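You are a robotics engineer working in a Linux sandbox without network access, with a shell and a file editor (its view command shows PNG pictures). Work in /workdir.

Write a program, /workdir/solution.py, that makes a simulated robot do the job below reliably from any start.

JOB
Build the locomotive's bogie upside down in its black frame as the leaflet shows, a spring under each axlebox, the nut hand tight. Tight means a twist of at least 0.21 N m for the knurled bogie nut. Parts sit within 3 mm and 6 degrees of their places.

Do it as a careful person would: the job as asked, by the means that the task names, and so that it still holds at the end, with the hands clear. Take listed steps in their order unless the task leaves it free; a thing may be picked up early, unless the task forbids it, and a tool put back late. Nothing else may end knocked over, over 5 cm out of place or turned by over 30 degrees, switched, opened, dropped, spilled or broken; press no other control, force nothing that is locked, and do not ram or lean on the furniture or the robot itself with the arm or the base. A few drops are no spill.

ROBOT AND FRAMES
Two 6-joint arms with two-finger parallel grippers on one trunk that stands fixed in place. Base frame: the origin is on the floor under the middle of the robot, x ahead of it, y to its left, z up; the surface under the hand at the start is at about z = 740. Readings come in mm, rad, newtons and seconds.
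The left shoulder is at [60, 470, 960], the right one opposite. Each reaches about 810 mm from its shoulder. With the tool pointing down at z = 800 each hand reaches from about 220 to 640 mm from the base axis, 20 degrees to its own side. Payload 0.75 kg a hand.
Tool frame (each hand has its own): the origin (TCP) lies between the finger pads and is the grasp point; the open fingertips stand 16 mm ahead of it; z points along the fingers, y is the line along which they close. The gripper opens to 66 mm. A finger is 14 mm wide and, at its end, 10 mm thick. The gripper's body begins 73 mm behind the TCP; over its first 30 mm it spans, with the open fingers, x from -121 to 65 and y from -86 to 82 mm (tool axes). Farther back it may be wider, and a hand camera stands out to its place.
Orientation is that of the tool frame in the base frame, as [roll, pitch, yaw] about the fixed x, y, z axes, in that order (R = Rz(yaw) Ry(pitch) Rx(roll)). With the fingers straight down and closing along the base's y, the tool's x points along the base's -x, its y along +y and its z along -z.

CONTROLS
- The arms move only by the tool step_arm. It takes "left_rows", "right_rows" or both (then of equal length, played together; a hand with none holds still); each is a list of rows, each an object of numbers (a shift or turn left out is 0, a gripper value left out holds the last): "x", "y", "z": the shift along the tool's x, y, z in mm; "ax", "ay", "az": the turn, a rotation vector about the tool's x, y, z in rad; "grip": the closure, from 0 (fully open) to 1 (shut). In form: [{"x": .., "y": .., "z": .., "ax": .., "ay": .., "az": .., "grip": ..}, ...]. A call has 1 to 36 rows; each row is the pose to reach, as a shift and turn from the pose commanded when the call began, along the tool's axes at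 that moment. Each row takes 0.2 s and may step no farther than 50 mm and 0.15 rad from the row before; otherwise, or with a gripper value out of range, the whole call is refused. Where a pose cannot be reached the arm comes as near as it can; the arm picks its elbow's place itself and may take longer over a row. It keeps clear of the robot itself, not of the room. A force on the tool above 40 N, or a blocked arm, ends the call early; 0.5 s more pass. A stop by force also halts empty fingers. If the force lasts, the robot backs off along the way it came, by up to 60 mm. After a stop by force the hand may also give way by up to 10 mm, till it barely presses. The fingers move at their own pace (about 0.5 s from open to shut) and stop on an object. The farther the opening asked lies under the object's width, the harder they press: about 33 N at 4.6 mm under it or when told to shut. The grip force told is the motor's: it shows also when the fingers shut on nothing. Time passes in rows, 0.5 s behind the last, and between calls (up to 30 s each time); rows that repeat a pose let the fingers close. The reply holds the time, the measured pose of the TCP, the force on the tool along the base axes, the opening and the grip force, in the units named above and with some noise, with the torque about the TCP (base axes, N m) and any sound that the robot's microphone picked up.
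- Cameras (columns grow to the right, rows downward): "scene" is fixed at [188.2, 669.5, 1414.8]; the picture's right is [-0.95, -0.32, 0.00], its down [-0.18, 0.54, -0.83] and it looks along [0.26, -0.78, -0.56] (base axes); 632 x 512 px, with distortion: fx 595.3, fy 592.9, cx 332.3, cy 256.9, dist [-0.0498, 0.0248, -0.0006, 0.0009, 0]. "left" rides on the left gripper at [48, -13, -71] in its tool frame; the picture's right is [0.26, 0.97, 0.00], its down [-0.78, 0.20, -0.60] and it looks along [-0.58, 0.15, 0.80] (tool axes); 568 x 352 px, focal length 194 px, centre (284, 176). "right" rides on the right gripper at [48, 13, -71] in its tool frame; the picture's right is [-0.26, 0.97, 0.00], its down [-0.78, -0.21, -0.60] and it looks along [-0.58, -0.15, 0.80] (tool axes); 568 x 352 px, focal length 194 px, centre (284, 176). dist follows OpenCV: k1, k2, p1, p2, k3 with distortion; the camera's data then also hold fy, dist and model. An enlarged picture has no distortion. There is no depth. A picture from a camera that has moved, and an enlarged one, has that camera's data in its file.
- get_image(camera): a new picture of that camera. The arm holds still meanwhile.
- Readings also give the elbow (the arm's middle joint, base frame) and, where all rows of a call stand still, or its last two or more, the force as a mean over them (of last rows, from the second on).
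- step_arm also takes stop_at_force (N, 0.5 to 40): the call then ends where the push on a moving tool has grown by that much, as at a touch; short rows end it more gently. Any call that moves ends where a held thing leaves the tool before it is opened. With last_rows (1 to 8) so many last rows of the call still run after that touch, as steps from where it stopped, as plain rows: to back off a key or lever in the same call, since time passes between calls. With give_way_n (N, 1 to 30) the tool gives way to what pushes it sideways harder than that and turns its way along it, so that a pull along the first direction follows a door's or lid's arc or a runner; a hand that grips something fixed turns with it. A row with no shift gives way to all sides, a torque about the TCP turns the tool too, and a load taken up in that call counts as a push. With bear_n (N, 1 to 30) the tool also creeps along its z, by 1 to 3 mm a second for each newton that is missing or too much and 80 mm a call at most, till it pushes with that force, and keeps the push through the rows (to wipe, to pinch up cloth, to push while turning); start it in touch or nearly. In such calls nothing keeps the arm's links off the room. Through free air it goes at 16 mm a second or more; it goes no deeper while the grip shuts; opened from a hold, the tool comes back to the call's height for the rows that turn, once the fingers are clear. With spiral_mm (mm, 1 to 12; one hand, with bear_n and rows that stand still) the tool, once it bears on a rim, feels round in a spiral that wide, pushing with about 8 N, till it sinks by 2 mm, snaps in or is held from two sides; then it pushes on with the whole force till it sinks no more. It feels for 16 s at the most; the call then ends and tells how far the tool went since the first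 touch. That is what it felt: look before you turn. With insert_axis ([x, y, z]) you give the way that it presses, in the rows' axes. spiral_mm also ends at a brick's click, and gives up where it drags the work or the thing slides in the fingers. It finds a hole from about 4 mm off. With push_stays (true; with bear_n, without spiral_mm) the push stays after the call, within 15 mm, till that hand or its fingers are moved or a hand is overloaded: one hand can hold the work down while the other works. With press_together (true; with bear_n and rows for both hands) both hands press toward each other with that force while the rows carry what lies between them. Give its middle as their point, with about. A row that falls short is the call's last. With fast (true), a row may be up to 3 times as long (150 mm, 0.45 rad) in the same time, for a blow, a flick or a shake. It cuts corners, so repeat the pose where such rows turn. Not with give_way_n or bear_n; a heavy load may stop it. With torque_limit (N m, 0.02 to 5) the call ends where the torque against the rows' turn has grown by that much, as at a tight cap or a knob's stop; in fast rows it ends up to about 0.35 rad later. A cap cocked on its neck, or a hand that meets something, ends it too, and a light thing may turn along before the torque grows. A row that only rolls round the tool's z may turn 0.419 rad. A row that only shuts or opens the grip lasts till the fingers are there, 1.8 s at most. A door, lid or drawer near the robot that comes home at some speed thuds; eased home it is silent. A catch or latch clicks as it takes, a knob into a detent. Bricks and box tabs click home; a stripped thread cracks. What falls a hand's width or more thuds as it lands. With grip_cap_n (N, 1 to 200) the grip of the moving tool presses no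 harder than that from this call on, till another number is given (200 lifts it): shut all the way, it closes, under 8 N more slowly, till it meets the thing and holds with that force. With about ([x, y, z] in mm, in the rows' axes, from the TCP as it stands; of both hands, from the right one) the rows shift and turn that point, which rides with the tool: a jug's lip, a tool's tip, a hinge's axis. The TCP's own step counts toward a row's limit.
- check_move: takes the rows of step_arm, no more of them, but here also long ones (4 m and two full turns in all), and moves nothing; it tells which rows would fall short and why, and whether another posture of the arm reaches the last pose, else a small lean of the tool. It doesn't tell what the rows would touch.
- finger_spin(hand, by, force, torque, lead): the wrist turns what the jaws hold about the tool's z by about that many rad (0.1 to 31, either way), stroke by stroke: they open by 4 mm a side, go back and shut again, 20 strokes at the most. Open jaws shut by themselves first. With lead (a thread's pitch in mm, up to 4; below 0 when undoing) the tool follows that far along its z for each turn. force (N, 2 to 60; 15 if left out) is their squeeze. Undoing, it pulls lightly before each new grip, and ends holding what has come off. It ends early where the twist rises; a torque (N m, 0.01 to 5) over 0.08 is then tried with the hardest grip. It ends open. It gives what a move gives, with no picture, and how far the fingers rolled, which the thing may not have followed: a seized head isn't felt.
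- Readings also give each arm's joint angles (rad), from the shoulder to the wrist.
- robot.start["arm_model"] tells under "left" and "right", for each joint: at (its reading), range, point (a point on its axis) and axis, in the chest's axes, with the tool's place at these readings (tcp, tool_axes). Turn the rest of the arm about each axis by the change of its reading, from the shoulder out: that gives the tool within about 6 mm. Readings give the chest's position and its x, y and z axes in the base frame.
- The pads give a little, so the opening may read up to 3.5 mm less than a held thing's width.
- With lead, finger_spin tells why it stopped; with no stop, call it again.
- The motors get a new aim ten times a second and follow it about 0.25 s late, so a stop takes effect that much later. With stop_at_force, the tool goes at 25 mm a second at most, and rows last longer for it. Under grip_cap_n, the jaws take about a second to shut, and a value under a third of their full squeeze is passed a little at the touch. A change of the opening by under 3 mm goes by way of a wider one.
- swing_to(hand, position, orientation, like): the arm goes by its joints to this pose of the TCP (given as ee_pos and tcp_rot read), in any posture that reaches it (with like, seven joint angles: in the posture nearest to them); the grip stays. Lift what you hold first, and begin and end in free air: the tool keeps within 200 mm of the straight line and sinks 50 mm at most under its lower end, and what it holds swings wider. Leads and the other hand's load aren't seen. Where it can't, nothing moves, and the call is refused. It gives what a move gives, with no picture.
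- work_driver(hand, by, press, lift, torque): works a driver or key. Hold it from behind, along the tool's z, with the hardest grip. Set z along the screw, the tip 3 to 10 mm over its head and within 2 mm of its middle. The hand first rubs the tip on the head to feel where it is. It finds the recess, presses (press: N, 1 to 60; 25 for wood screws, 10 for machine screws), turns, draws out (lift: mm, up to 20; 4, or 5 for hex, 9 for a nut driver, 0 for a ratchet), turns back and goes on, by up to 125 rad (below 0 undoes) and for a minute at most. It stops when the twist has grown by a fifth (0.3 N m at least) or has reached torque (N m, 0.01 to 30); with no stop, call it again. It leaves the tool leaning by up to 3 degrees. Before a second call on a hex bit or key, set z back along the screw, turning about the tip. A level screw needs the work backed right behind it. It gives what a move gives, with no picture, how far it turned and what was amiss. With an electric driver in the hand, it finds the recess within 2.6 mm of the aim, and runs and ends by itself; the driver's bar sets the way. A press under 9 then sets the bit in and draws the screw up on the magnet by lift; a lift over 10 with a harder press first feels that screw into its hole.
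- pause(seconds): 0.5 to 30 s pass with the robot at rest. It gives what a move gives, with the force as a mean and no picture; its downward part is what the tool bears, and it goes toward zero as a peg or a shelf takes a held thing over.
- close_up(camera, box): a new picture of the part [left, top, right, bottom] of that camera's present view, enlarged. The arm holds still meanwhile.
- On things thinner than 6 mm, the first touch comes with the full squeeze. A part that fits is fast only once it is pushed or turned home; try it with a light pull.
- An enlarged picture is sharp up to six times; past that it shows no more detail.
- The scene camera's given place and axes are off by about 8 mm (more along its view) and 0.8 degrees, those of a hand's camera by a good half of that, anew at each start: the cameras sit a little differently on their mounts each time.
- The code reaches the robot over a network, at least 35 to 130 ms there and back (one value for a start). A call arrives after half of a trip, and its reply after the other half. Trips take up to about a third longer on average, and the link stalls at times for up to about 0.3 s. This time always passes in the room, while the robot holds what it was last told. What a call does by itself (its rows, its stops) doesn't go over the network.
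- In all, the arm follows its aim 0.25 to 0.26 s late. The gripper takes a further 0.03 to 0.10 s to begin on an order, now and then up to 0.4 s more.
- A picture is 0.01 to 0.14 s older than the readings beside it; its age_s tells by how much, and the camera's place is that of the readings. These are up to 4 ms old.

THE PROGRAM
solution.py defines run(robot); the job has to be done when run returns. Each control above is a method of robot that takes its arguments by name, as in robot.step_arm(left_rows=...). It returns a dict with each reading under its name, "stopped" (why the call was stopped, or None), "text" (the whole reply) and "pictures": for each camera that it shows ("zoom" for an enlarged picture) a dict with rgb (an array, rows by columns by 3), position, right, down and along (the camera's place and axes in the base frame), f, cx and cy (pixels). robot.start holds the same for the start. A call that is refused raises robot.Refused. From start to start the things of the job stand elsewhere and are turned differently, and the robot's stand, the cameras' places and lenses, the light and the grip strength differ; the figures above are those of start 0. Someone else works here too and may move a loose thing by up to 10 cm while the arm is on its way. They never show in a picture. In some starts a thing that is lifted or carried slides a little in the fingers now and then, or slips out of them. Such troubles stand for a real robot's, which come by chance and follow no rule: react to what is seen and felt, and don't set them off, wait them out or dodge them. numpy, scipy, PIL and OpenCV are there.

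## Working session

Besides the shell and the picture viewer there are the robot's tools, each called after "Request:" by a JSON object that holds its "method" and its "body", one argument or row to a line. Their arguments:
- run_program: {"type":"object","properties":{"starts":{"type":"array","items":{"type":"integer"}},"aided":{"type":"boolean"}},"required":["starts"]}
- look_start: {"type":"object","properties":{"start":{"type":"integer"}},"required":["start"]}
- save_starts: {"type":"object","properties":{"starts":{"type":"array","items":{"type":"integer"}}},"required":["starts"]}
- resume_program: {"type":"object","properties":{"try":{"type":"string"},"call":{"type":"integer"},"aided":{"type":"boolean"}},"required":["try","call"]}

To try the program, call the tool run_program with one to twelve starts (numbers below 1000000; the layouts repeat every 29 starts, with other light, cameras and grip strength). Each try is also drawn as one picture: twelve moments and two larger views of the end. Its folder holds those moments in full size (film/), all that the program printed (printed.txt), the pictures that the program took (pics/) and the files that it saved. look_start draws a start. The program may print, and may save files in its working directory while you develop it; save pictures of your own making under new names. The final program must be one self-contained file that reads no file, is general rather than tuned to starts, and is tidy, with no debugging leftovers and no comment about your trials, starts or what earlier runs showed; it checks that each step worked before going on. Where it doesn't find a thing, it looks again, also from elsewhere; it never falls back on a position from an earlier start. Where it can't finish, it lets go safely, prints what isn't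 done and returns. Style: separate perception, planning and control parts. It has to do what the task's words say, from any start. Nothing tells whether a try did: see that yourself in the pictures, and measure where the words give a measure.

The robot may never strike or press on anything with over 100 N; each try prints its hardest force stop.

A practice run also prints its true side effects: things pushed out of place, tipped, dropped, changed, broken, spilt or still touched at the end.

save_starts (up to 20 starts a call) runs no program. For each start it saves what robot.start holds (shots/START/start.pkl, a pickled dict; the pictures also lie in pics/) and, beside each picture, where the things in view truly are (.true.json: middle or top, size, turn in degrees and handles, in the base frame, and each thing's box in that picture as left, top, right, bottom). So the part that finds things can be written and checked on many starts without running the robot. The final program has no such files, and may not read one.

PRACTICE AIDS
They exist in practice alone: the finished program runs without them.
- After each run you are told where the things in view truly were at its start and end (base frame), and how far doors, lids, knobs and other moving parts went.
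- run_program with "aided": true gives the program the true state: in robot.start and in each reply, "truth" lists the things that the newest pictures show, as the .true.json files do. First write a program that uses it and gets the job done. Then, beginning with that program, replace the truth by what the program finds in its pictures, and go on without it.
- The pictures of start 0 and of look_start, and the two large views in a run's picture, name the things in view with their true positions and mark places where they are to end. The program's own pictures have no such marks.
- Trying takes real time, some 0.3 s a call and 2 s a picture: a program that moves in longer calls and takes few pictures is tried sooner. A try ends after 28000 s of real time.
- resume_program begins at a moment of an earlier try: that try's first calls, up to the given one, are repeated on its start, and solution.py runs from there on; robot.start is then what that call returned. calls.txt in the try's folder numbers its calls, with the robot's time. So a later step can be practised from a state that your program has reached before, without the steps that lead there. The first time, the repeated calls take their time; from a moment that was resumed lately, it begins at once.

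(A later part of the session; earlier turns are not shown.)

Request:
{"method": "run_program", "body": {
  "starts": [122,131,132,133,134,135,136,137,138,139,140,141],
  "aided": false
}}

```text
start 122: the program ran to its end; ended at 1186 s after 738 calls; force stops 1, the hardest at 44 N; side effects: none; picture: runs/071_start122/film.png
truly, at the start (base frame, mm): bogie frame middle [366.0, -264.0, 779.0], turned 10.0 degrees; bogie spring middle [287.0, 65.0, 747.0], turned 30.0 degrees; bronze axlebox middle [294.0, 143.0, 758.0], turned -25.0 degrees; bogie spring middle [341.0, 51.0, 757.0], turned -148.0 degrees; bronze axlebox middle [412.0, -165.0, 749.0], turned -152.0 degrees; bogie spring middle [553.0, -188.0, 747.0], turned 8.0 degrees; bronze axlebox middle [396.0, 251.0, 751.0], turned -164.0 degrees; bogie spring middle [382.0, 24.0, 757.0], turned -117.0 degrees; bronze axlebox middle [341.0, -173.0, 751.0], turned 44.0 degrees; wheel set middle [536.0, 194.0, 783.0], turned -172.0 degrees; wheel set middle [495.0, 64.0, 791.0], turned -90.0 degrees; keep plate middle [475.0, -50.0, 764.0], turned 0.0 degrees; thick washer middle [337.0, -45.0, 760.0], turned -90.0 degrees; knurled bogie nut middle [278.0, 21.0, 749.0], turned 79.0 degrees; bogie parts board middle [437.0, 45.0, 766.0], turned -90.0 degrees; whistle disc middle [459.0, 343.0, 758.0], turned -90.0 degrees
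truly, at the end (base frame, mm): bogie frame middle [365.0, -264.0, 779.0], turned 10.0 degrees; bronze axlebox middle [301.0, -245.0, 779.0], turned -170.0 degrees; bronze axlebox middle [311.0, -303.0, 779.0], turned 10.0 degrees; bronze axlebox middle [419.0, -225.0, 779.0], turned 10.0 degrees; wheel set middle [306.0, -275.0, 784.0], turned 9.0 degrees; wheel set middle [424.0, -255.0, 784.0], turned -170.0 degrees; keep plate middle [365.0, -264.0, 796.0], turned 10.0 degrees; thick washer middle [365.0, -264.0, 802.0], turned -96.0 degrees; knurled bogie nut middle [365.0, -264.0, 813.0], turned 97.0 degrees; valve bonnet middle [463.0, 465.0, 768.0], turned -90.0 degrees; pivot pin middle [460.0, 530.0, 761.0], turned -90.0 degrees; copper washer middle [463.0, 400.0, 759.0], turned -90.0 degrees; green t-shirt middle [457.0, -609.0, 773.0]; whistle disc middle [459.0, 343.0, 758.0], turned -90.0 degrees; whistle bell middle [533.0, 415.0, 773.0], turned -90.0 degrees; spacer sleeve middle [533.0, 480.0, 771.0], turned -90.0 degrees
The bogie is built and its nut is tight.

start 131: the program ran to its end; ended at 1498 s after 864 calls; force stops 1, the hardest at 40 N; side effects: none; picture: runs/071_start131/film.png
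truly, at the start (base frame, mm): bogie frame middle [520.0, -229.0, 779.0], turned 179.0 degrees; bogie spring middle [539.0, 207.0, 757.0], turned 3.0 degrees; bronze axlebox middle [477.0, -118.0, 761.0], turned -88.0 degrees; bogie spring middle [476.0, 121.0, 757.0], turned 37.0 degrees; bronze axlebox middle [366.0, 1.0, 751.0], turned -94.0 degrees; bogie spring middle [460.0, 246.0, 747.0], turned -31.0 degrees; bronze axlebox middle [564.0, -143.0, 758.0], turned -109.0 degrees; bogie spring middle [651.0, -181.0, 747.0], turned -38.0 degrees; bronze axlebox middle [379.0, 82.0, 749.0], turned 68.0 degrees; wheel set middle [636.0, 195.0, 783.0], turned -178.0 degrees; wheel set middle [595.0, 64.0, 791.0], turned -90.0 degrees; keep plate middle [575.0, -50.0, 764.0], turned 0.0 degrees; thick washer middle [437.0, -45.0, 760.0], turned -90.0 degrees; knurled bogie nut middle [379.0, -89.0, 754.0], turned 83.0 degrees; bogie parts board middle [537.0, 45.0, 766.0], turned -90.0 degrees; whistle disc middle [559.0, 343.0, 758.0], turned -90.0 degrees
truly, at the end (base frame, mm): bogie frame middle [520.0, -228.0, 779.0], turned 179.0 degrees; bronze axlebox middle [581.0, -199.0, 779.0], turned 179.0 degrees; bogie spring middle [579.0, -259.0, 761.0], turned -73.0 degrees; bogie spring middle [460.0, -197.0, 761.0], turned -108.0 degrees; bronze axlebox middle [461.0, -197.0, 779.0], turned -1.0 degrees; bronze axlebox middle [460.0, -257.0, 779.0], turned 179.0 degrees; wheel set middle [461.0, -226.0, 784.0], turned 179.0 degrees; wheel set middle [580.0, -230.0, 784.0], turned 179.0 degrees; keep plate middle [520.0, -228.0, 796.0], turned -1.0 degrees; thick washer middle [520.0, -228.0, 802.0], turned -92.0 degrees; knurled bogie nut middle [520.0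, -228.0, 813.0], turned 23.0 degrees; valve bonnet middle [563.0, 465.0, 768.0], turned -90.0 degrees; pivot pin middle [560.0, 530.0, 761.0], turned -90.0 degrees; copper washer middle [563.0, 400.0, 759.0], turned -90.0 degrees; green t-shirt middle [557.0, -609.0, 773.0]; whistle disc middle [559.0, 343.0, 758.0], turned -90.0 degrees
The bogie is built and its nut is tight.

start 132: the program ran to its end; ended at 1666 s after 950 calls; force stops 0; side effects: none; picture: runs/071_start132/film.png
truly, at the start (base frame, mm): bogie frame middle [493.0, -302.0, 779.0], turned 41.0 degrees; bogie spring middle [453.0, 184.0, 757.0], turned 117.0 degrees; bronze axlebox middle [406.0, 234.0, 757.0], turned 89.0 degrees; bogie spring middle [448.0, 74.0, 757.0], turned -10.0 degrees; bronze axlebox middle [493.0, 91.0, 761.0], turned -58.0 degrees; bogie spring middle [542.0, -143.0, 746.0], turned -1.0 degrees; bronze axlebox middle [319.0, 200.0, 751.0], turned 2.0 degrees; bogie spring middle [354.0, -168.0, 747.0], turned 174.0 degrees; bronze axlebox middle [330.0, -97.0, 751.0], turned -180.0 degrees; wheel set middle [626.0, 248.0, 779.0], turned -125.0 degrees; wheel set middle [591.0, 73.0, 789.0], turned -17.0 degrees; keep plate middle [525.0, -50.0, 764.0], turned 0.0 degrees; thick washer middle [387.0, -45.0, 760.0], turned -90.0 degrees; knurled bogie nut middle [323.0, 127.0, 749.0], turned -164.0 degrees; bogie parts board middle [487.0, 45.0, 766.0], turned -90.0 degrees; whistle disc middle [509.0, 343.0, 758.0], turned -90.0 degrees
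truly, at the end (base frame, mm): bogie frame middle [525.0, -258.0, 779.0], turned 41.0 degrees; bogie spring middle [460.0, -275.0, 761.0], turned 36.0 degrees; bronze axlebox middle [500.0, -320.0, 779.0], turned -138.0 degrees; bogie spring middle [590.0, -241.0, 761.0], turned -73.0 degrees; bronze axlebox middle [590.0, -240.0, 779.0], turned -139.0 degrees; bronze axlebox middle [460.0, -275.0, 779.0], turned -138.0 degrees; bogie spring middle [551.0, -196.0, 761.0], turned 170.0 degrees; bronze axlebox middle [551.0, -196.0, 779.0], turned -139.0 degrees; wheel set middle [570.0, -217.0, 784.0], turned 41.0 degrees; wheel set middle [481.0, -298.0, 784.0], turned -138.0 degrees; keep plate middle [525.0, -258.0, 796.0], turned 41.0 degrees; thick washer middle [525.0, -258.0, 802.0], turned -110.0 degrees; knurled bogie nut middle [525.0, -258.0, 813.0], turned 128.0 degrees; valve bonnet middle [513.0, 465.0, 768.0], turned -90.0 degrees; pivot pin middle [510.0, 530.0, 761.0], turned -90.0 degrees; copper washer middle [513.0, 400.0, 759.0], turned -90.0 degrees
The bogie is built and its nut is tight.

start 133: the program ran to its end; ended at 1470 s after 890 calls; force stops 0; side effects: none; picture: runs/071_start133/film.png
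truly, at the start (base frame, mm): bogie frame middle [357.0, -394.0, 779.0], turned 66.0 degrees; bronze axlebox middle [431.0, 207.0, 751.0], turned 95.0 degrees; bogie spring middle [350.0, -226.0, 747.0], turned -7.0 degrees; bronze axlebox middle [275.0, -26.0, 749.0], turned 70.0 degrees; bogie spring middle [322.0, 194.0, 746.0], turned 0.0 degrees; bronze axlebox middle [387.0, 103.0, 761.0], turned -2.0 degrees; bogie spring middle [537.0, -243.0, 747.0], turned 13.0 degrees; bronze axlebox middle [482.0, -208.0, 749.0], turned -32.0 degrees; wheel set middle [495.0, 119.0, 791.0], turned -90.0 degrees; wheel set middle [495.0, 14.0, 791.0], turned -90.0 degrees; keep plate middle [475.0, -100.0, 764.0], turned 0.0 degrees; thick washer middle [337.0, -95.0, 760.0], turned -90.0 degrees; knurled bogie nut middle [404.0, 42.0, 759.0], turned -126.0 degrees; pivot pin middle [460.0, 480.0, 761.0], turned -90.0 degrees; acorn nut middle [539.0, 487.0, 763.0], turned -90.0 degrees; whistle parts board middle [499.0, 465.0, 753.0], turned -90.0 degrees
truly, at the end (base frame, mm): bogie frame middle [356.0, -394.0, 779.0], turned 67.0 degrees; bronze axlebox middle [360.0, -462.0, 779.0], turned 67.0 degrees; bogie spring middle [353.0, -328.0, 761.0], turned 13.0 degrees; bronze axlebox middle [407.0, -351.0, 779.0], turned 67.0 degrees; bogie spring middle [304.0, -438.0, 761.0], turned 154.0 degrees; bronze axlebox middle [305.0, -437.0, 779.0], turned -113.0 degrees; bronze axlebox middle [352.0, -327.0, 779.0], turned -113.0 degrees; wheel set middle [381.0, -340.0, 784.0], turned -113.0 degrees; wheel set middle [333.0, -449.0, 784.0], turned 66.0 degrees; keep plate middle [356.0, -394.0, 796.0], turned -114.0 degrees; thick washer middle [356.0, -394.0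, 802.0], turned -131.0 degrees; knurled bogie nut middle [356.0, -394.0, 813.0], turned 160.0 degrees; pivot pin middle [460.0, 480.0, 761.0], turned -90.0 degrees; valve bonnet middle [463.0, 415.0, 768.0], turned -90.0 degrees; whistle parts board middle [499.0, 465.0, 753.0], turned -90.0 degrees; spacer sleeve middle [533.0, 430.0, 771.0], turned -90.0 degrees
The bogie is built and its nut is tight.

start 134: the program ran to its end; ended at 1418 s after 827 calls; force stops 0; side effects: none; picture: runs/071_start134/film.png
truly, at the start (base frame, mm): bogie frame middle [534.0, -332.0, 779.0], turned 93.0 degrees; bogie spring middle [332.0, -103.0, 747.0], turned 12.0 degrees; bronze axlebox middle [513.0, 251.0, 751.0], turned -150.0 degrees; bogie spring middle [344.0, 80.0, 747.0], turned 140.0 degrees; bronze axlebox middle [325.0, 159.0, 751.0], turned 144.0 degrees; bogie spring middle [387.0, 205.0, 757.0], turned -11.0 degrees; bronze axlebox middle [468.0, -148.0, 756.0], turned 106.0 degrees; bogie spring middle [315.0, -3.0, 747.0], turned 33.0 degrees; bronze axlebox middle [375.0, -125.0, 761.0], turned -19.0 degrees; wheel set middle [642.0, 186.0, 784.0], turned -63.0 degrees; wheel set middle [497.0, 76.0, 789.0], turned 157.0 degrees; keep plate middle [525.0, -50.0, 764.0], turned 0.0 degrees; thick washer middle [387.0, -45.0, 760.0], turned -90.0 degrees; knurled bogie nut middle [587.0, -129.0, 759.0], turned -66.0 degrees; bogie parts board middle [487.0, 45.0, 766.0], turned -90.0 degrees; whistle disc middle [509.0, 343.0, 758.0], turned -90.0 degrees
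truly, at the end (base frame, mm): bogie frame middle [533.0, -332.0, 779.0], turned 93.0 degrees; bogie spring middle [500.0, -274.0, 761.0], turned 91.0 degrees; bogie spring middle [506.0, -394.0, 761.0], turned 19.0 degrees; bronze axlebox middle [506.0, -394.0, 779.0], turned -87.0 degrees; bogie spring middle [566.0, -391.0, 761.0], turned 84.0 degrees; bronze axlebox middle [559.0, -271.0, 779.0], turned 93.0 degrees; bronze axlebox middle [500.0, -274.0, 779.0], turned 93.0 degrees; wheel set middle [535.0, -392.0, 784.0], turned 93.0 degrees; wheel set middle [529.0, -273.0, 784.0], turned 93.0 degrees; keep plate middle [533.0, -333.0, 796.0], turned -87.0 degrees; thick washer middle [533.0, -332.0, 802.0], turned -148.0 degrees; knurled bogie nut middle [533.0, -332.0, 813.0], turned -114.0 degrees; valve bonnet middle [513.0, 465.0, 768.0], turned -90.0 degrees; pivot pin middle [510.0, 530.0, 761.0], turned -90.0 degrees; copper washer middle [513.0, 400.0, 759.0], turned -90.0 degrees; green t-shirt middle [507.0, -609.0, 773.0]
The bogie is built and its nut is tight.

start 135: the program ran to its end; ended at 1233 s after 760 calls; force stops 0; side effects: none; picture: runs/071_start135/film.png
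truly, at the start (base frame, mm): bogie frame middle [395.0, -199.0, 779.0], turned -179.0 degrees; bogie spring middle [330.0, 240.0, 747.0], turned 25.0 degrees; bronze axlebox middle [282.0, -83.0, 749.0], turned -158.0 degrees; bogie spring middle [581.0, 111.0, 747.0], turned -119.0 degrees; bronze axlebox middle [271.0, 121.0, 751.0], turned 159.0 degrees; bogie spring middle [530.0, -190.0, 747.0], turned 85.0 degrees; bronze axlebox middle [518.0, -245.0, 751.0], turned -65.0 degrees; bogie spring middle [363.0, -142.0, 747.0], turned -179.0 degrees; bronze axlebox middle [284.0, -50.0, 751.0], turned -17.0 degrees; wheel set middle [520.0, 262.0, 779.0], turned 79.0 degrees; wheel set middle [495.0, 64.0, 791.0], turned -90.0 degrees; keep plate middle [475.0, -50.0, 764.0], turned 0.0 degrees; thick washer middle [337.0, -45.0, 760.0], turned -90.0 degrees; knurled bogie nut middle [323.0, 42.0, 759.0], turned 48.0 degrees; bogie parts board middle [437.0, 45.0, 766.0], turned -90.0 degrees; whistle disc middle [459.0, 343.0, 758.0], turned -90.0 degrees
truly, at the end (base frame, mm): bogie frame middle [395.0, -199.0, 779.0], turned -179.0 degrees; bogie spring middle [334.0, -170.0, 761.0], turned 71.0 degrees; bronze axlebox middle [454.0, -168.0, 779.0], turned 1.0 degrees; bronze axlebox middle [335.0, -230.0, 779.0], turned -179.0 degrees; bronze axlebox middle [334.0, -170.0, 779.0], turned 1.0 degrees; bogie spring middle [454.0, -168.0, 761.0], turned 91.0 degrees; bronze axlebox middle [455.0, -228.0, 779.0], turned 1.0 degrees; wheel set middle [334.0, -201.0, 784.0], turned 1.0 degrees; wheel set middle [454.0, -198.0, 784.0], turned 1.0 degrees; keep plate middle [394.0, -199.0, 796.0], turned 1.0 degrees; thick washer middle [394.0, -199.0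, 802.0], turned -104.0 degrees; knurled bogie nut middle [395.0, -199.0, 813.0], turned 12.0 degrees; valve bonnet middle [463.0, 465.0, 768.0], turned -90.0 degrees; pivot pin middle [460.0, 530.0, 761.0], turned -90.0 degrees; copper washer middle [463.0, 400.0, 759.0], turned -90.0 degrees; green t-shirt middle [457.0, -609.0, 773.0]
The bogie is built and its nut is tight.

start 136: the program ran to its end; ended at 1248 s after 747 calls; force stops 0; side effects: none; picture: runs/071_start136/film.png
truly, at the start (base frame, mm): bogie frame middle [461.0, -400.0, 779.0], turned -163.0 degrees; bogie spring middle [340.0, 260.0, 747.0], turned -146.0 degrees; bronze axlebox middle [641.0, 182.0, 749.0], turned -112.0 degrees; bogie spring middle [439.0, 103.0, 757.0], turned 15.0 degrees; bronze axlebox middle [325.0, -143.0, 751.0], turned -178.0 degrees; bogie spring middle [397.0, -159.0, 747.0], turned 51.0 degrees; bronze axlebox middle [565.0, -169.0, 751.0], turned 163.0 degrees; bogie spring middle [414.0, 161.0, 757.0], turned -108.0 degrees; bronze axlebox middle [503.0, -124.0, 761.0], turned -87.0 degrees; wheel set middle [534.0, 245.0, 782.0], turned 175.0 degrees; wheel set middle [545.0, 64.0, 791.0], turned -90.0 degrees; keep plate middle [525.0, -50.0, 764.0], turned 0.0 degrees; thick washer middle [387.0, -45.0, 760.0], turned -90.0 degrees; knurled bogie nut middle [416.0, -115.0, 759.0], turned -177.0 degrees; bogie parts board middle [487.0, 45.0, 766.0], turned -90.0 degrees; green t-shirt middle [507.0, -609.0, 773.0]
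truly, at the end (base frame, mm): bogie frame middle [459.0, -401.0, 779.0], turned -162.0 degrees; bogie spring middle [411.0, -448.0, 761.0], turned 127.0 degrees; bronze axlebox middle [411.0, -448.0, 779.0], turned 18.0 degrees; bogie spring middle [526.0, -412.0, 761.0], turned -87.0 degrees; bronze axlebox middle [507.0, -355.0, 779.0], turned -162.0 degrees; bogie spring middle [507.0, -355.0, 761.0], turned 24.0 degrees; bronze axlebox middle [393.0, -391.0, 779.0], turned -162.0 degrees; bogie spring middle [392.0, -390.0, 761.0], turned 150.0 degrees; bronze axlebox middle [525.0, -412.0, 779.0], turned -162.0 degrees; wheel set middle [401.0, -419.0, 784.0], turned -162.0 degrees; wheel set middle [517.0, -383.0, 784.0], turned -162.0 degrees; keep plate middle [459.0, -401.0, 796.0], turned 17.0 degrees; thick washer middle [459.0, -401.0, 802.0], turned -124.0 degrees; knurled bogie nut middle [459.0, -401.0, 813.0], turned 136.0 degrees; valve bonnet middle [513.0, 465.0, 768.0], turned -90.0 degrees; pivot pin middle [510.0, 530.0, 761.0], turned -90.0 degrees
The bogie is built and its nut is tight.

start 137: the program ran to its end; ended at 1221 s after 749 calls; force stops 0; side effects: none; picture: runs/071_start137/film.png
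truly, at the start (base frame, mm): bogie frame middle [411.0, -365.0, 779.0], turned -141.0 degrees; bogie spring middle [355.0, -153.0, 746.0], turned 179.0 degrees; bronze axlebox middle [339.0, 254.0, 751.0], turned 0.0 degrees; bogie spring middle [393.0, -189.0, 747.0], turned 161.0 degrees; bronze axlebox middle [279.0, 191.0, 749.0], turned 138.0 degrees; bronze axlebox middle [353.0, -243.0, 751.0], turned 51.0 degrees; bogie spring middle [352.0, -182.0, 747.0], turned -78.0 degrees; bronze axlebox middle [375.0, 77.0, 761.0], turned 65.0 degrees; wheel set middle [552.0, 201.0, 783.0], turned 100.0 degrees; wheel set middle [495.0, 64.0, 791.0], turned -90.0 degrees; keep plate middle [475.0, -50.0, 764.0], turned 0.0 degrees; thick washer middle [337.0, -45.0, 760.0], turned -90.0 degrees; knurled bogie nut middle [271.0, -126.0, 749.0], turned -67.0 degrees; bogie parts board middle [437.0, 45.0, 766.0], turned -90.0 degrees; green t-shirt middle [457.0, -609.0, 773.0]; whistle disc middle [459.0, 343.0, 758.0], turned -90.0 degrees
truly, at the end (base frame, mm): bogie frame middle [410.0, -366.0, 779.0], turned -141.0 degrees; bronze axlebox middle [382.0, -427.0, 779.0], turned 39.0 degrees; bogie spring middle [345.0, -380.0, 761.0], turned 154.0 degrees; bronze axlebox middle [345.0, -380.0, 779.0], turned 39.0 degrees; bronze axlebox middle [438.0, -304.0, 779.0], turned 39.0 degrees; bogie spring middle [438.0, -305.0, 761.0], turned -99.0 degrees; bronze axlebox middle [475.0, -351.0, 779.0], turned 39.0 degrees; wheel set middle [363.0, -404.0, 784.0], turned -141.0 degrees; wheel set middle [456.0, -327.0, 784.0], turned 39.0 degrees; keep plate middle [410.0, -366.0, 796.0], turned -141.0 degrees; thick washer middle [410.0, -365.0, 802.0],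 turned -128.0 degrees; knurled bogie nut middle [410.0, -366.0, 813.0], turned -106.0 degrees; valve bonnet middle [463.0, 465.0, 768.0], turned -90.0 degrees; pivot pin middle [460.0, 530.0, 761.0], turned -90.0 degrees; copper washer middle [463.0, 400.0, 759.0], turned -90.0 degrees; green t-shirt middle [457.0, -609.0, 773.0]
The bogie is built and its nut is tight.

start 138: the program ran to its end; ended at 1413 s after 842 calls; force stops 0; side effects: none; picture: runs/071_start138/film.png
truly, at the start (base frame, mm): bogie frame middle [540.0, -313.0, 779.0], turned 9.0 degrees; bogie spring middle [413.0, 38.0, 757.0], turned -47.0 degrees; bronze axlebox middle [445.0, -180.0, 761.0], turned 158.0 degrees; bogie spring middle [428.0, -13.0, 757.0], turned 91.0 degrees; bronze axlebox middle [377.0, 111.0, 749.0], turned 124.0 degrees; bogie spring middle [382.0, -59.0, 747.0], turned -168.0 degrees; bronze axlebox middle [528.0, 35.0, 761.0], turned 115.0 degrees; bogie spring middle [443.0, 109.0, 757.0], turned 31.0 degrees; bronze axlebox middle [380.0, -9.0, 751.0], turned -32.0 degrees; wheel set middle [608.0, 145.0, 784.0], turned -170.0 degrees; wheel set middle [623.0, -4.0, 789.0], turned 88.0 degrees; keep plate middle [575.0, -100.0, 764.0], turned 0.0 degrees; thick washer middle [437.0, -95.0, 760.0], turned -90.0 degrees; knurled bogie nut middle [556.0, -415.0, 749.0], turned -6.0 degrees; bogie parts board middle [537.0, -5.0, 766.0], turned -90.0 degrees; whistle disc middle [559.0, 293.0, 758.0], turned -90.0 degrees
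truly, at the end (base frame, mm): bogie frame middle [537.0, -314.0, 779.0], turned 9.0 degrees; bronze axlebox middle [591.0, -274.0, 779.0], turned -171.0 degrees; bronze axlebox middle [473.0, -294.0, 779.0], turned 9.0 degrees; bronze axlebox middle [483.0, -353.0, 779.0], turned 9.0 degrees; bogie spring middle [482.0, -353.0, 761.0], turned -36.0 degrees; bronze axlebox middle [601.0, -334.0, 779.0], turned 9.0 degrees; wheel set middle [596.0, -305.0, 784.0], turned -171.0 degrees; wheel set middle [478.0, -325.0, 784.0], turned 9.0 degrees; keep plate middle [537.0, -314.0, 796.0], turned 9.0 degrees; thick washer middle [537.0, -314.0, 802.0], turned -105.0 degrees; knurled bogie nut middle [537.0, -314.0, 813.0], turned -48.0 degrees; green t-shirt middle [557.0, -659.0, 773.0]; whistle parts board middle [599.0, 465.0, 753.0], turned -90.0 degrees; whistle disc middle [559.0, 293.0, 758.0], turned -90.0 degrees
The bogie is built and its nut is tight.

start 139: the program ran to its end; ended at 1628 s after 947 calls; force stops 0; side effects: none; picture: runs/071_start139/film.png
truly, at the start (base frame, mm): bogie frame middle [529.0, -271.0, 779.0], turned -24.0 degrees; bogie spring middle [344.0, 31.0, 746.0], turned -90.0 degrees; bronze axlebox middle [411.0, 177.0, 761.0], turned 85.0 degrees; bogie spring middle [644.0, 117.0, 747.0], turned -56.0 degrees; bronze axlebox middle [588.0, -170.0, 751.0], turned 18.0 degrees; bogie spring middle [443.0, 189.0, 757.0], turned 134.0 degrees; bronze axlebox middle [374.0, 246.0, 749.0], turned -178.0 degrees; bogie spring middle [367.0, -235.0, 747.0], turned 170.0 degrees; bronze axlebox middle [383.0, -179.0, 751.0], turned -179.0 degrees; wheel set middle [582.0, 208.0, 787.0], turned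 -49.0 degrees; wheel set middle [545.0, 65.0, 791.0], turned -90.0 degrees; keep plate middle [525.0, -50.0, 764.0], turned 0.0 degrees; thick washer middle [387.0, -45.0, 760.0], turned -90.0 degrees; knurled bogie nut middle [326.0, 139.0, 749.0], turned 15.0 degrees; bogie parts board middle [487.0, 45.0, 766.0], turned -90.0 degrees
truly, at the end (base frame, mm): bogie frame middle [529.0, -272.0, 779.0], turned -24.0 degrees; bronze axlebox middle [572.0, -323.0, 779.0], turned -24.0 degrees; bronze axlebox middle [486.0, -220.0, 779.0], turned -24.0 degrees; bogie spring middle [572.0, -324.0, 761.0], turned -115.0 degrees; bronze axlebox middle [596.0, -268.0, 779.0], turned -24.0 degrees; bronze axlebox middle [462.0, -275.0, 779.0], turned 157.0 degrees; wheel set middle [474.0, -248.0, 784.0], turned -23.0 degrees; wheel set middle [583.0, -296.0, 784.0], turned -24.0 degrees; keep plate middle [529.0, -271.0, 796.0], turned -24.0 degrees; thick washer middle [529.0, -272.0, 802.0], turned -128.0 degrees; knurled bogie nut middle [529.0, -272.0, 813.0], turned -74.0 degrees; valve bonnet middle [513.0, 465.0, 768.0], turned -90.0 degrees; pivot pin middle [510.0, 530.0, 761.0], turned -90.0 degrees; copper washer middle [513.0, 400.0, 759.0], turned -90.0 degrees; green t-shirt middle [507.0, -609.0, 773.0]; whistle disc middle [509.0, 343.0, 758.0], turned -90.0 degrees
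The bogie is built and its nut is tight.

start 140: the program ran to its end; ended at 2555 s after 1549 calls; force stops 0; side effects: none; picture: runs/071_start140/film.png
truly, at the start (base frame, mm): bogie frame middle [457.0, -347.0, 779.0], turned 84.0 degrees; bogie spring middle [377.0, 172.0, 757.0], turned 12.0 degrees; bronze axlebox middle [475.0, 211.0, 751.0], turned 172.0 degrees; bogie spring middle [321.0, 87.0, 747.0], turned 175.0 degrees; bronze axlebox middle [395.0, -204.0, 749.0], turned 108.0 degrees; bogie spring middle [342.0, -179.0, 747.0], turned -13.0 degrees; bronze axlebox middle [327.0, -47.0, 749.0], turned -33.0 degrees; bogie spring middle [428.0, 137.0, 757.0], turned 7.0 degrees; bronze axlebox middle [516.0, -164.0, 761.0], turned 18.0 degrees; wheel set middle [588.0, 159.0, 784.0], turned 92.0 degrees; wheel set middle [545.0, 14.0, 791.0], turned -90.0 degrees; keep plate middle [525.0, -100.0, 764.0], turned 0.0 degrees; thick washer middle [387.0, -95.0, 760.0], turned -90.0 degrees; knurled bogie nut middle [332.0, 32.0, 749.0], turned 36.0 degrees; bogie parts board middle [487.0, -5.0, 766.0], turned -90.0 degrees; bogie leaflet middle [779.0, -178.0, 873.0], turned -82.0 degrees
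truly, at the end (base frame, mm): bogie frame middle [457.0, -347.0, 779.0], turned 84.0 degrees; bogie spring middle [480.0, -411.0, 761.0], turned -129.0 degrees; bronze axlebox middle [480.0, -411.0, 779.0], turned 83.0 degrees; bronze axlebox middle [434.0, -285.0, 779.0], turned -96.0 degrees; bronze axlebox middle [494.0, -291.0, 779.0], turned 84.0 degrees; bogie spring middle [420.0, -404.0, 761.0], turned 30.0 degrees; wheel set middle [450.0, -408.0, 784.0], turned -97.0 degrees; wheel set middle [464.0, -288.0, 784.0], turned -97.0 degrees; keep plate middle [457.0, -347.0, 796.0], turned -96.0 degrees; thick washer middle [408.0, -70.0, 762.0], turned 33.0 degrees; knurled bogie nut middle [332.0, 32.0, 749.0], turned 36.0 degrees; pivot pin middle [510.0, 480.0, 761.0], turned -90.0 degrees; valve bonnet middle [513.0, 415.0, 768.0], turned -90.0 degrees; whistle parts board middle [549.0, 465.0, 753.0], turned -90.0 degrees; spacer sleeve middle [583.0, 430.0, 771.0], turned -90.0 degrees; green t-shirt middle [507.0, -659.0, 773.0]
Not done: the washer could not be fitted. Still to be fitted: washer, nut

start 141: the program ran to its end; ended at 1301 s after 802 calls; force stops 0; side effects: none; picture: runs/071_start141/film.png
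truly, at the start (base frame, mm): bogie frame middle [386.0, -386.0, 779.0], turned -51.0 degrees; bogie spring middle [405.0, -194.0, 746.0], turned 180.0 degrees; bronze axlebox middle [281.0, 208.0, 751.0], turned 105.0 degrees; bogie spring middle [328.0, 201.0, 747.0], turned 10.0 degrees; bronze axlebox middle [599.0, 159.0, 749.0], turned 120.0 degrees; bogie spring middle [511.0, -193.0, 746.0], turned 1.0 degrees; bronze axlebox middle [285.0, -126.0, 751.0], turned -171.0 degrees; bogie spring middle [332.0, -140.0, 757.0], turned 39.0 degrees; bronze axlebox middle [463.0, -200.0, 756.0], turned -94.0 degrees; wheel set middle [472.0, 205.0, 779.0], turned 88.0 degrees; wheel set middle [495.0, 14.0, 791.0], turned -90.0 degrees; keep plate middle [475.0, -100.0, 764.0], turned 0.0 degrees; thick washer middle [337.0, -95.0, 760.0], turned -90.0 degrees; knurled bogie nut middle [345.0, 61.0, 759.0], turned 178.0 degrees; bogie parts board middle [437.0, -5.0, 766.0], turned -90.0 degrees; whistle disc middle [459.0, 293.0, 758.0], turned -90.0 degrees
truly, at the end (base frame, mm): bogie frame middle [386.0, -386.0, 779.0], turned -51.0 degrees; bronze axlebox middle [400.0, -452.0, 779.0], turned 129.0 degrees; bogie spring middle [447.0, -414.0, 761.0], turned -130.0 degrees; bronze axlebox middle [447.0, -414.0, 779.0], turned 129.0 degrees; bronze axlebox middle [325.0, -358.0, 779.0], turned 129.0 degrees; bronze axlebox middle [371.0, -320.0, 779.0], turned -51.0 degrees; wheel set middle [423.0, -433.0, 784.0], turned 129.0 degrees; wheel set middle [348.0, -339.0, 784.0], turned 129.0 degrees; keep plate middle [385.0, -386.0, 796.0], turned -51.0 degrees; thick washer middle [386.0, -386.0, 802.0], turned -155.0 degrees; knurled bogie nut middle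 [386.0, -386.0, 813.0], turned 94.0 degrees; pivot pin middle [460.0, 480.0, 761.0], turned -90.0 degrees; valve bonnet middle [463.0, 415.0, 768.0], turned -90.0 degrees; copper washer middle [463.0, 350.0, 759.0], turned -90.0 degrees; whistle parts board middle [499.0, 465.0, 753.0], turned -90.0 degrees; spacer sleeve middle [533.0, 430.0, 771.0], turned -90.0 degrees
The bogie is built and its nut is tight.
```

```bash
cd /workdir; cp solution.py /tmp/final_071.py; ls runs/071_start140; ls runs/071_start140/pics | wc -l; ls runs/071_start140/pics | tail -5; cat runs/071_start140/printed.txt; wc -l runs/071_start140/calls.txt; sed -n 640,650p runs/071_start140/calls.txt | cut -c1-250
```

```text
calls.txt
film
film.png
pics
printed.txt
solution.py
1204
995_zoom.png
997_zoom.json
997_zoom.png
999_zoom.json
999_zoom.png
Not done: the washer could not be fitted. Still to be fitted: washer, nut
1549 runs/071_start140/calls.txt
640 1046.3 s step_arm
641 1047.3 s step_arm
642 1049.3 s step_arm
643 1050.3 s step_arm
644 1051.3 s step_arm
645 1052.5 s step_arm
646 1053.4 s step_arm
647 1055.4 s step_arm
648 1056.2 s step_arm
649 1057.0 s step_arm
650 1057.8 s step_arm
```

View /workdir/runs/071_start140/film.png

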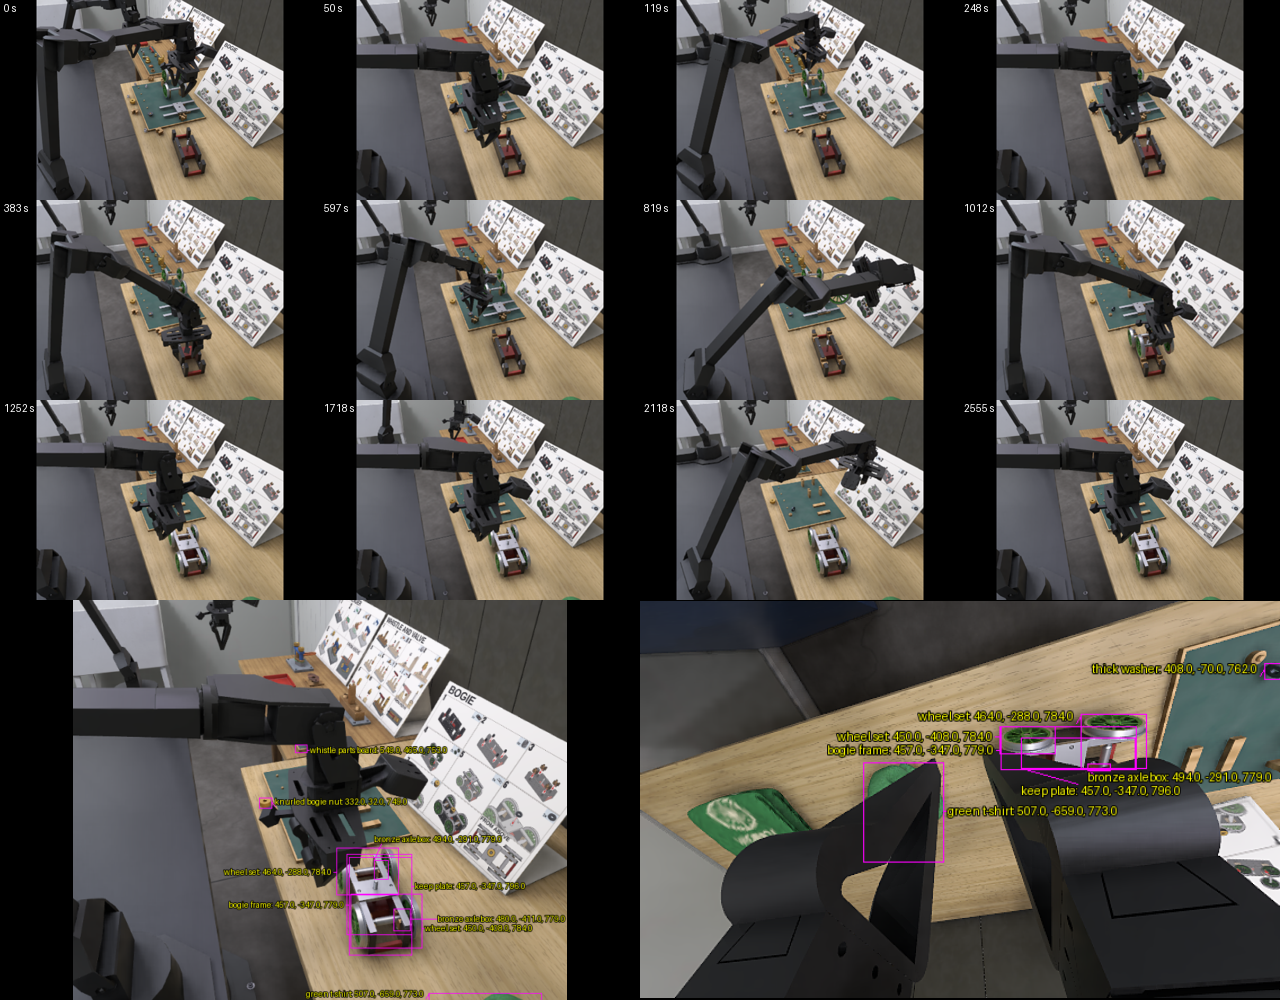

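```bash
cd /workdir; grep -v "step_arm$\|close_up$\|get_image$" runs/071_start140/calls.txt | head -20 | cut -c1-200; awk '$2>1100 && $2<1330' runs/071_start140/calls.txt | awk '{printf "%s:%s:%s ",$1,$2,substr($4,1,2)}'; echo; ls runs/071_start140/pics | grep png | sort -n | awk -F_ '$1>670 && $1<830' | tr '\n' ' '; grep -n "^WASHER = \|^NUT = " -A1 src/b_shapes.py; grep -n "def washer_shape" -A12 src/b_shapes.py; sed -n 190,289p src/h_eyes.py
```

```text
677:1104.0:ge 678:1105.6:st 679:1105.7:cl 680:1115.3:ge 681:1116.6:st 682:1117.5:st 683:1118.5:st 684:1119.5:st 685:1120.5:st 686:1122.1:st 687:1123.3:st 688:1123.4:cl 689:1129.7:ge 690:1131.0:st 691:1132.0:st 692:1133.0:st 693:1133.9:st 694:1134.9:st 695:1135.9:st 696:1137.3:st 697:1138.7:st 698:1139.7:st 699:1140.7:st 700:1141.7:st 701:1143.9:st 702:1145.9:st 703:1147.0:st 704:1149.3:st 705:1149.4:ge 706:1149.7:cl 707:1151.9:st 708:1156.2:st 709:1156.2:cl 710:1159.5:st 711:1159.6:cl 712:1162.2:st 713:1163.4:st 714:1163.5:cl 715:1163.6:cl 716:1163.7:cl 717:1166.5:st 718:1166.6:cl 719:1166.7:cl 720:1170.2:st 721:1170.2:cl 722:1170.4:cl 723:1172.9:st 724:1173.0:cl 725:1176.3:st 726:1176.3:cl 727:1176.5:cl 728:1179.0:st 729:1180.0:st 730:1180.1:ge 731:1180.7:cl 732:1183.8:st 733:1184.8:st 734:1184.9:ge 735:1185.3:cl 736:1190.4:st 737:1191.4:st 738:1191.5:ge 739:1191.8:cl 740:1192.0:cl 741:1192.1:cl 742:1197.6:st 743:1198.6:st 744:1198.6:ge 745:1199.0:cl 746:1201.7:st 747:1202.7:st 748:1202.8:ge 749:1203.2:cl 750:1206.7:st 751:1207.7:st 752:1207.7:ge 753:1208.0:cl 754:1210.7:st 755:1211.7:st 756:1211.8:ge 757:1212.4:cl 758:1215.7:st 759:1216.7:st 760:1216.8:ge 761:1217.1:cl 762:1219.8:st 763:1220.8:st 764:1220.9:ge 765:1221.3:cl 766:1226.9:st 767:1227.0:cl 768:1227.1:cl 769:1229.4:st 770:1229.5:cl 771:1229.6:cl 772:1234.5:st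 773:1234.6:cl 774:1236.9:st 775:1237.0:cl 776:1237.1:cl 777:1244.0:st 778:1244.1:cl 779:1252.0:st 780:1253.0:st 781:1256.7:st 782:1257.8:st 783:1257.9:cl 784:1260.2:st 785:1260.3:cl 786:1264.4:st 787:1271.6:st 788:1271.7:cl 789:1279.0:st 790:1283.8:st 791:1283.9:cl 792:1288.6:st 793:1293.8:st 794:1294.8:st 795:1294.9:ge 796:1295.2:cl 797:1298.7:st 798:1299.7:st 799:1299.8:ge 800:1300.4:cl 801:1304.7:st 802:1305.7:st 803:1305.7:ge 804:1306.3:cl 805:1306.4:cl 806:1312.2:st 807:1313.2:st 808:1313.3:ge 809:1313.6:cl 810:1316.4:st 811:1317.4:st 812:1317.5:ge 813:1318.0:cl 814:1321.6:st 815:1322.6:st 816:1322.6:ge 817:1323.0:cl 818:1325.8:st 819:1326.7:st 820:1326.8:ge 821:1327.3:cl 
673_zoom.png 674_right.png 691_right.png 692_zoom.png 713_right.png 714_zoom.png 717_right.png 720_zoom.png 731_zoom.png 732_right.png 734_zoom.png 735_right.png 744_zoom.png 745_right.png 761_right.png 762_zoom.png 765_zoom.png 767_zoom.png 770_zoom.png 771_zoom.png 772_zoom.png 774_zoom.png 775_zoom.png 777_zoom.png 778_zoom.png 780_zoom.png 782_zoom.png 783_zoom.png 786_right.png 787_zoom.png 791_right.png 792_zoom.png 795_right.png 796_zoom.png 797_zoom.png 798_zoom.png 801_right.png 802_zoom.png 805_right.png 806_zoom.png 809_right.png 810_zoom.png 813_right.png 814_zoom.png 817_right.png 818_zoom.png 821_right.png 822_zoom.png 824_zoom.png 825_zoom.png 827_zoom.png 828_zoom.png 197:WASHER = Kind("washer", washer_shape(), "steel", 1, 0.1, [(EZ, 0)], ROUND_BOTH_WAYS)
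198:NUT = Kind("nut", nut_shape(), "brass", 1, 0.6, [(EZ, 0), (EX, WHOLE), (-EZ, 0)], ROUND)
199-LARGE, SMALL = (FRAME, WHEEL_SET, KEEP_PLATE), (SPRING, AXLEBOX, WASHER, NUT)
126:def washer_shape():
127-    shape = Shape(0.7)
128-    shape.lathe([(11.3, -2), (11.3, 2)])
129-    for z in (-2, 2):
130-        shape.ring(4.8, pose(z * EZ))
131-    return shape.finish()
132-
133-
134-def nut_shape():
135-    shape = Shape(0.8)
136-    shape.lathe([(13.5, -3), (13.9, -2.5), (13.9, 8.5), (13.5, 9)], rings=[0, 3])
137-    shape.lathe([(8.7, -9), (8.7, -3)], rings=[0])
138-    for z in (-9, 9):

    def sight_board(self, arm):
        """Look whether the board has been shifted."""
        board = self.stock.ground.board
        if self.face([arm], board[:3, 3], 330):
            fit = self.stock.refit_board(arm.look())
            log("  board", fit.score, fit.count, difference(fit.pose, board) * np.r_[1, 1, 1, 57, 57, 57])  # DEV
            if fit.score > 0.5 and fit.count > 120 and norm(difference(fit.pose, board) * TRAVEL_OF_RIM) > 2.5:
                self.stock.move_board(flat_pose(*fit.pose[:2, 3], yaw_of(fit.pose)))

    def examine(self, arm, view):
        """Enlarge the spots on the table where the arm's present view may show a missing small part."""
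        stock = self.stock
        for kind in stock.missing():
            for spot in stock.spots(kind, view) if kind in SMALL else ():
                if kind in stock.missing():
                    fit = recognise(kind, arm.look(spot + corners((-25, -25, 0), (25, 25, 0))), spot, stock.ground, stock.bodies())
                    log("  spot", kind.name, spot, fit.score, fit.pose[:3, 3])  # DEV
                    note_fit(STATE["view"], kind, fit)  # DEV
                    stock.note(kind, fit)

    def scan(self, arms, target, distance, shunned):
        """Look over a stretch of the table for the parts that are missing."""
        arm = self.face(arms, target, distance, shunned=shunned, upright=0.5)
        if arm:
            if arm.gap > 25:
                arm.open_to(14)
            if set(self.stock.missing()) & set(LARGE):
                self.stock.add_large(arm.look())
            view = arm.look(target + distance / 330 * corners((-95, -140, 0), (95, 140, 0)))
            shunned.append(view.eye)
            self.examine(arm, view)

    def clear_up_doubts(self):
        """Look from near by at the spots that may be missing parts."""
        stock, checked = self.stock, []
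        doubts, stock.doubts = sorted(stock.doubts, key=lambda doubt: -doubt.margin), []
        for doubt in doubts:
            known = [part.middle for part in stock.parts + [other for other in checked if other.kind is doubt.kind]]
            if doubt.kind in stock.missing() and all(norm(doubt.middle - point) > 11 for point in known) and len(checked) < 6:
                checked.append(doubt)
                arm = self.face(self.arms_for(doubt.middle), doubt.middle, 170)
                if arm:
                    fit = stock.refit(doubt, arm.look(doubt.surroundings))
                    log("  doubt", doubt.kind.name, doubt.middle, doubt.score, fit.score)  # DEV
                    note_fit(STATE["view"], doubt.kind, fit)  # DEV
                    stock.note(doubt.kind, fit)
        stock.doubts = []

    def look_round(self, low, high, distance, sides, shunned):
        """Views from several sides of a box in the frame's axes, made to agree on the frame's place."""
        frame, arm, views = self.stock.frame, self.right, []
        for _ in range(sides):
            if self.stock.missing() and self.face([arm], apply(frame.pose, (low + high) / 2), distance, shunned=shunned):
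                arm.open_to(14)
                self.sight_frame(arm)
                view = arm.look(apply(frame.pose, corners(low, high)))
                views.append((view, frame.pose))
                shunned.append(view.eye)
                self.examine(arm, view)
        return [view.moved(frame.pose @ inverse(then)) for view, then in views]

    def search_bogie(self, shunned):
        """Look at the bogie for missing parts that have fallen onto it, and more closely where small ones may be."""
        stock = self.stock
        wider = vec(35, 20, 0) * any(kind in LARGE for kind in stock.missing())
        views = self.look_round(vec(-105, -55, 15) - wider, vec(105, 55, 35) + wider, 290, 3, shunned)
        checkpoint(self, "hunt")  # DEV
        for kind in stock.missing() if len(views) > 1 else ():
            for spot in [apply(inverse(stock.frame.pose), spot) for spot in Hunt(kind, views, stock).spots()]:
                reach, near = kind.shape.radius + 12, views
                if kind in SMALL and kind in stock.missing():
                    near = self.look_round(spot - reach, spot + reach, 160, 2, [])
                if kind in stock.missing() and len(near) > 1:
                    part = Part(kind, Hunt(kind, near, stock).best_near(apply(stock.frame.pose, spot)))
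                    log("  ASTRAY", kind.name, [view.n for view in near], part.score, apply(inverse(stock.frame.pose), part.middle), np.degrees(kind.rest_of(part.pose)[2]), truth_near(part, self))  # DEV
                    if part.score > FOUND_ASTRAY[kind] and all(norm(other.middle - part.middle) > 8 for other in stock.of(kind)):
                        stock.parts.append(part)

    def search(self, wanted, near):
        """Scan about the point, if one is given, then the whole table twice, and the bogie in between, while wanted() holds."""
        board = self.stock.ground.board
        rounds = [[(apply(board, (x * way, y, 5)), 330) for y, way in rows for x in columns] for rows, columns in (
            (((-50, 1), (-290, -1), (190, 1)), (-130, 0, 130)), (((250, -1), (70, 1), (-170, -1), (-390, 1)), (-170, -60, 60, 160)))]
        if near is not None:
            near = vec(*near[:2], TABLE + 5)
            rounds = [[(near, 300)], [(near + shift, 330) for shift in circle(1, 4) * (110, 130, 0)]] + [
                sorted(stations, key=lambda station: norm(station[0] - near)) for stations in rounds]
        shunned, round_bogie = [], []
        for index, stations in enumerate(rounds):
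            earlier = list(shunned)
            for target, distance in stations:
                if wanted():
                    seen_from = list(earlier) * (index > 0)
                    self.scan(self.arms_for(target), target, distance, seen_from)
                    shunned += seen_from[-1:]
            self.clear_up_doubts()
            if wanted() and self.stock.of(FRAME) and (index or near is not None and norm(near - self.stock.frame.middle) < 220):
                self.search_bogie(round_bogie)
        log("stock", [(part.kind.name, part.middle, round(part.score, 2)) for part in self.stock.loose()], [k.name for k in self.stock.missing()])  # DEV
```

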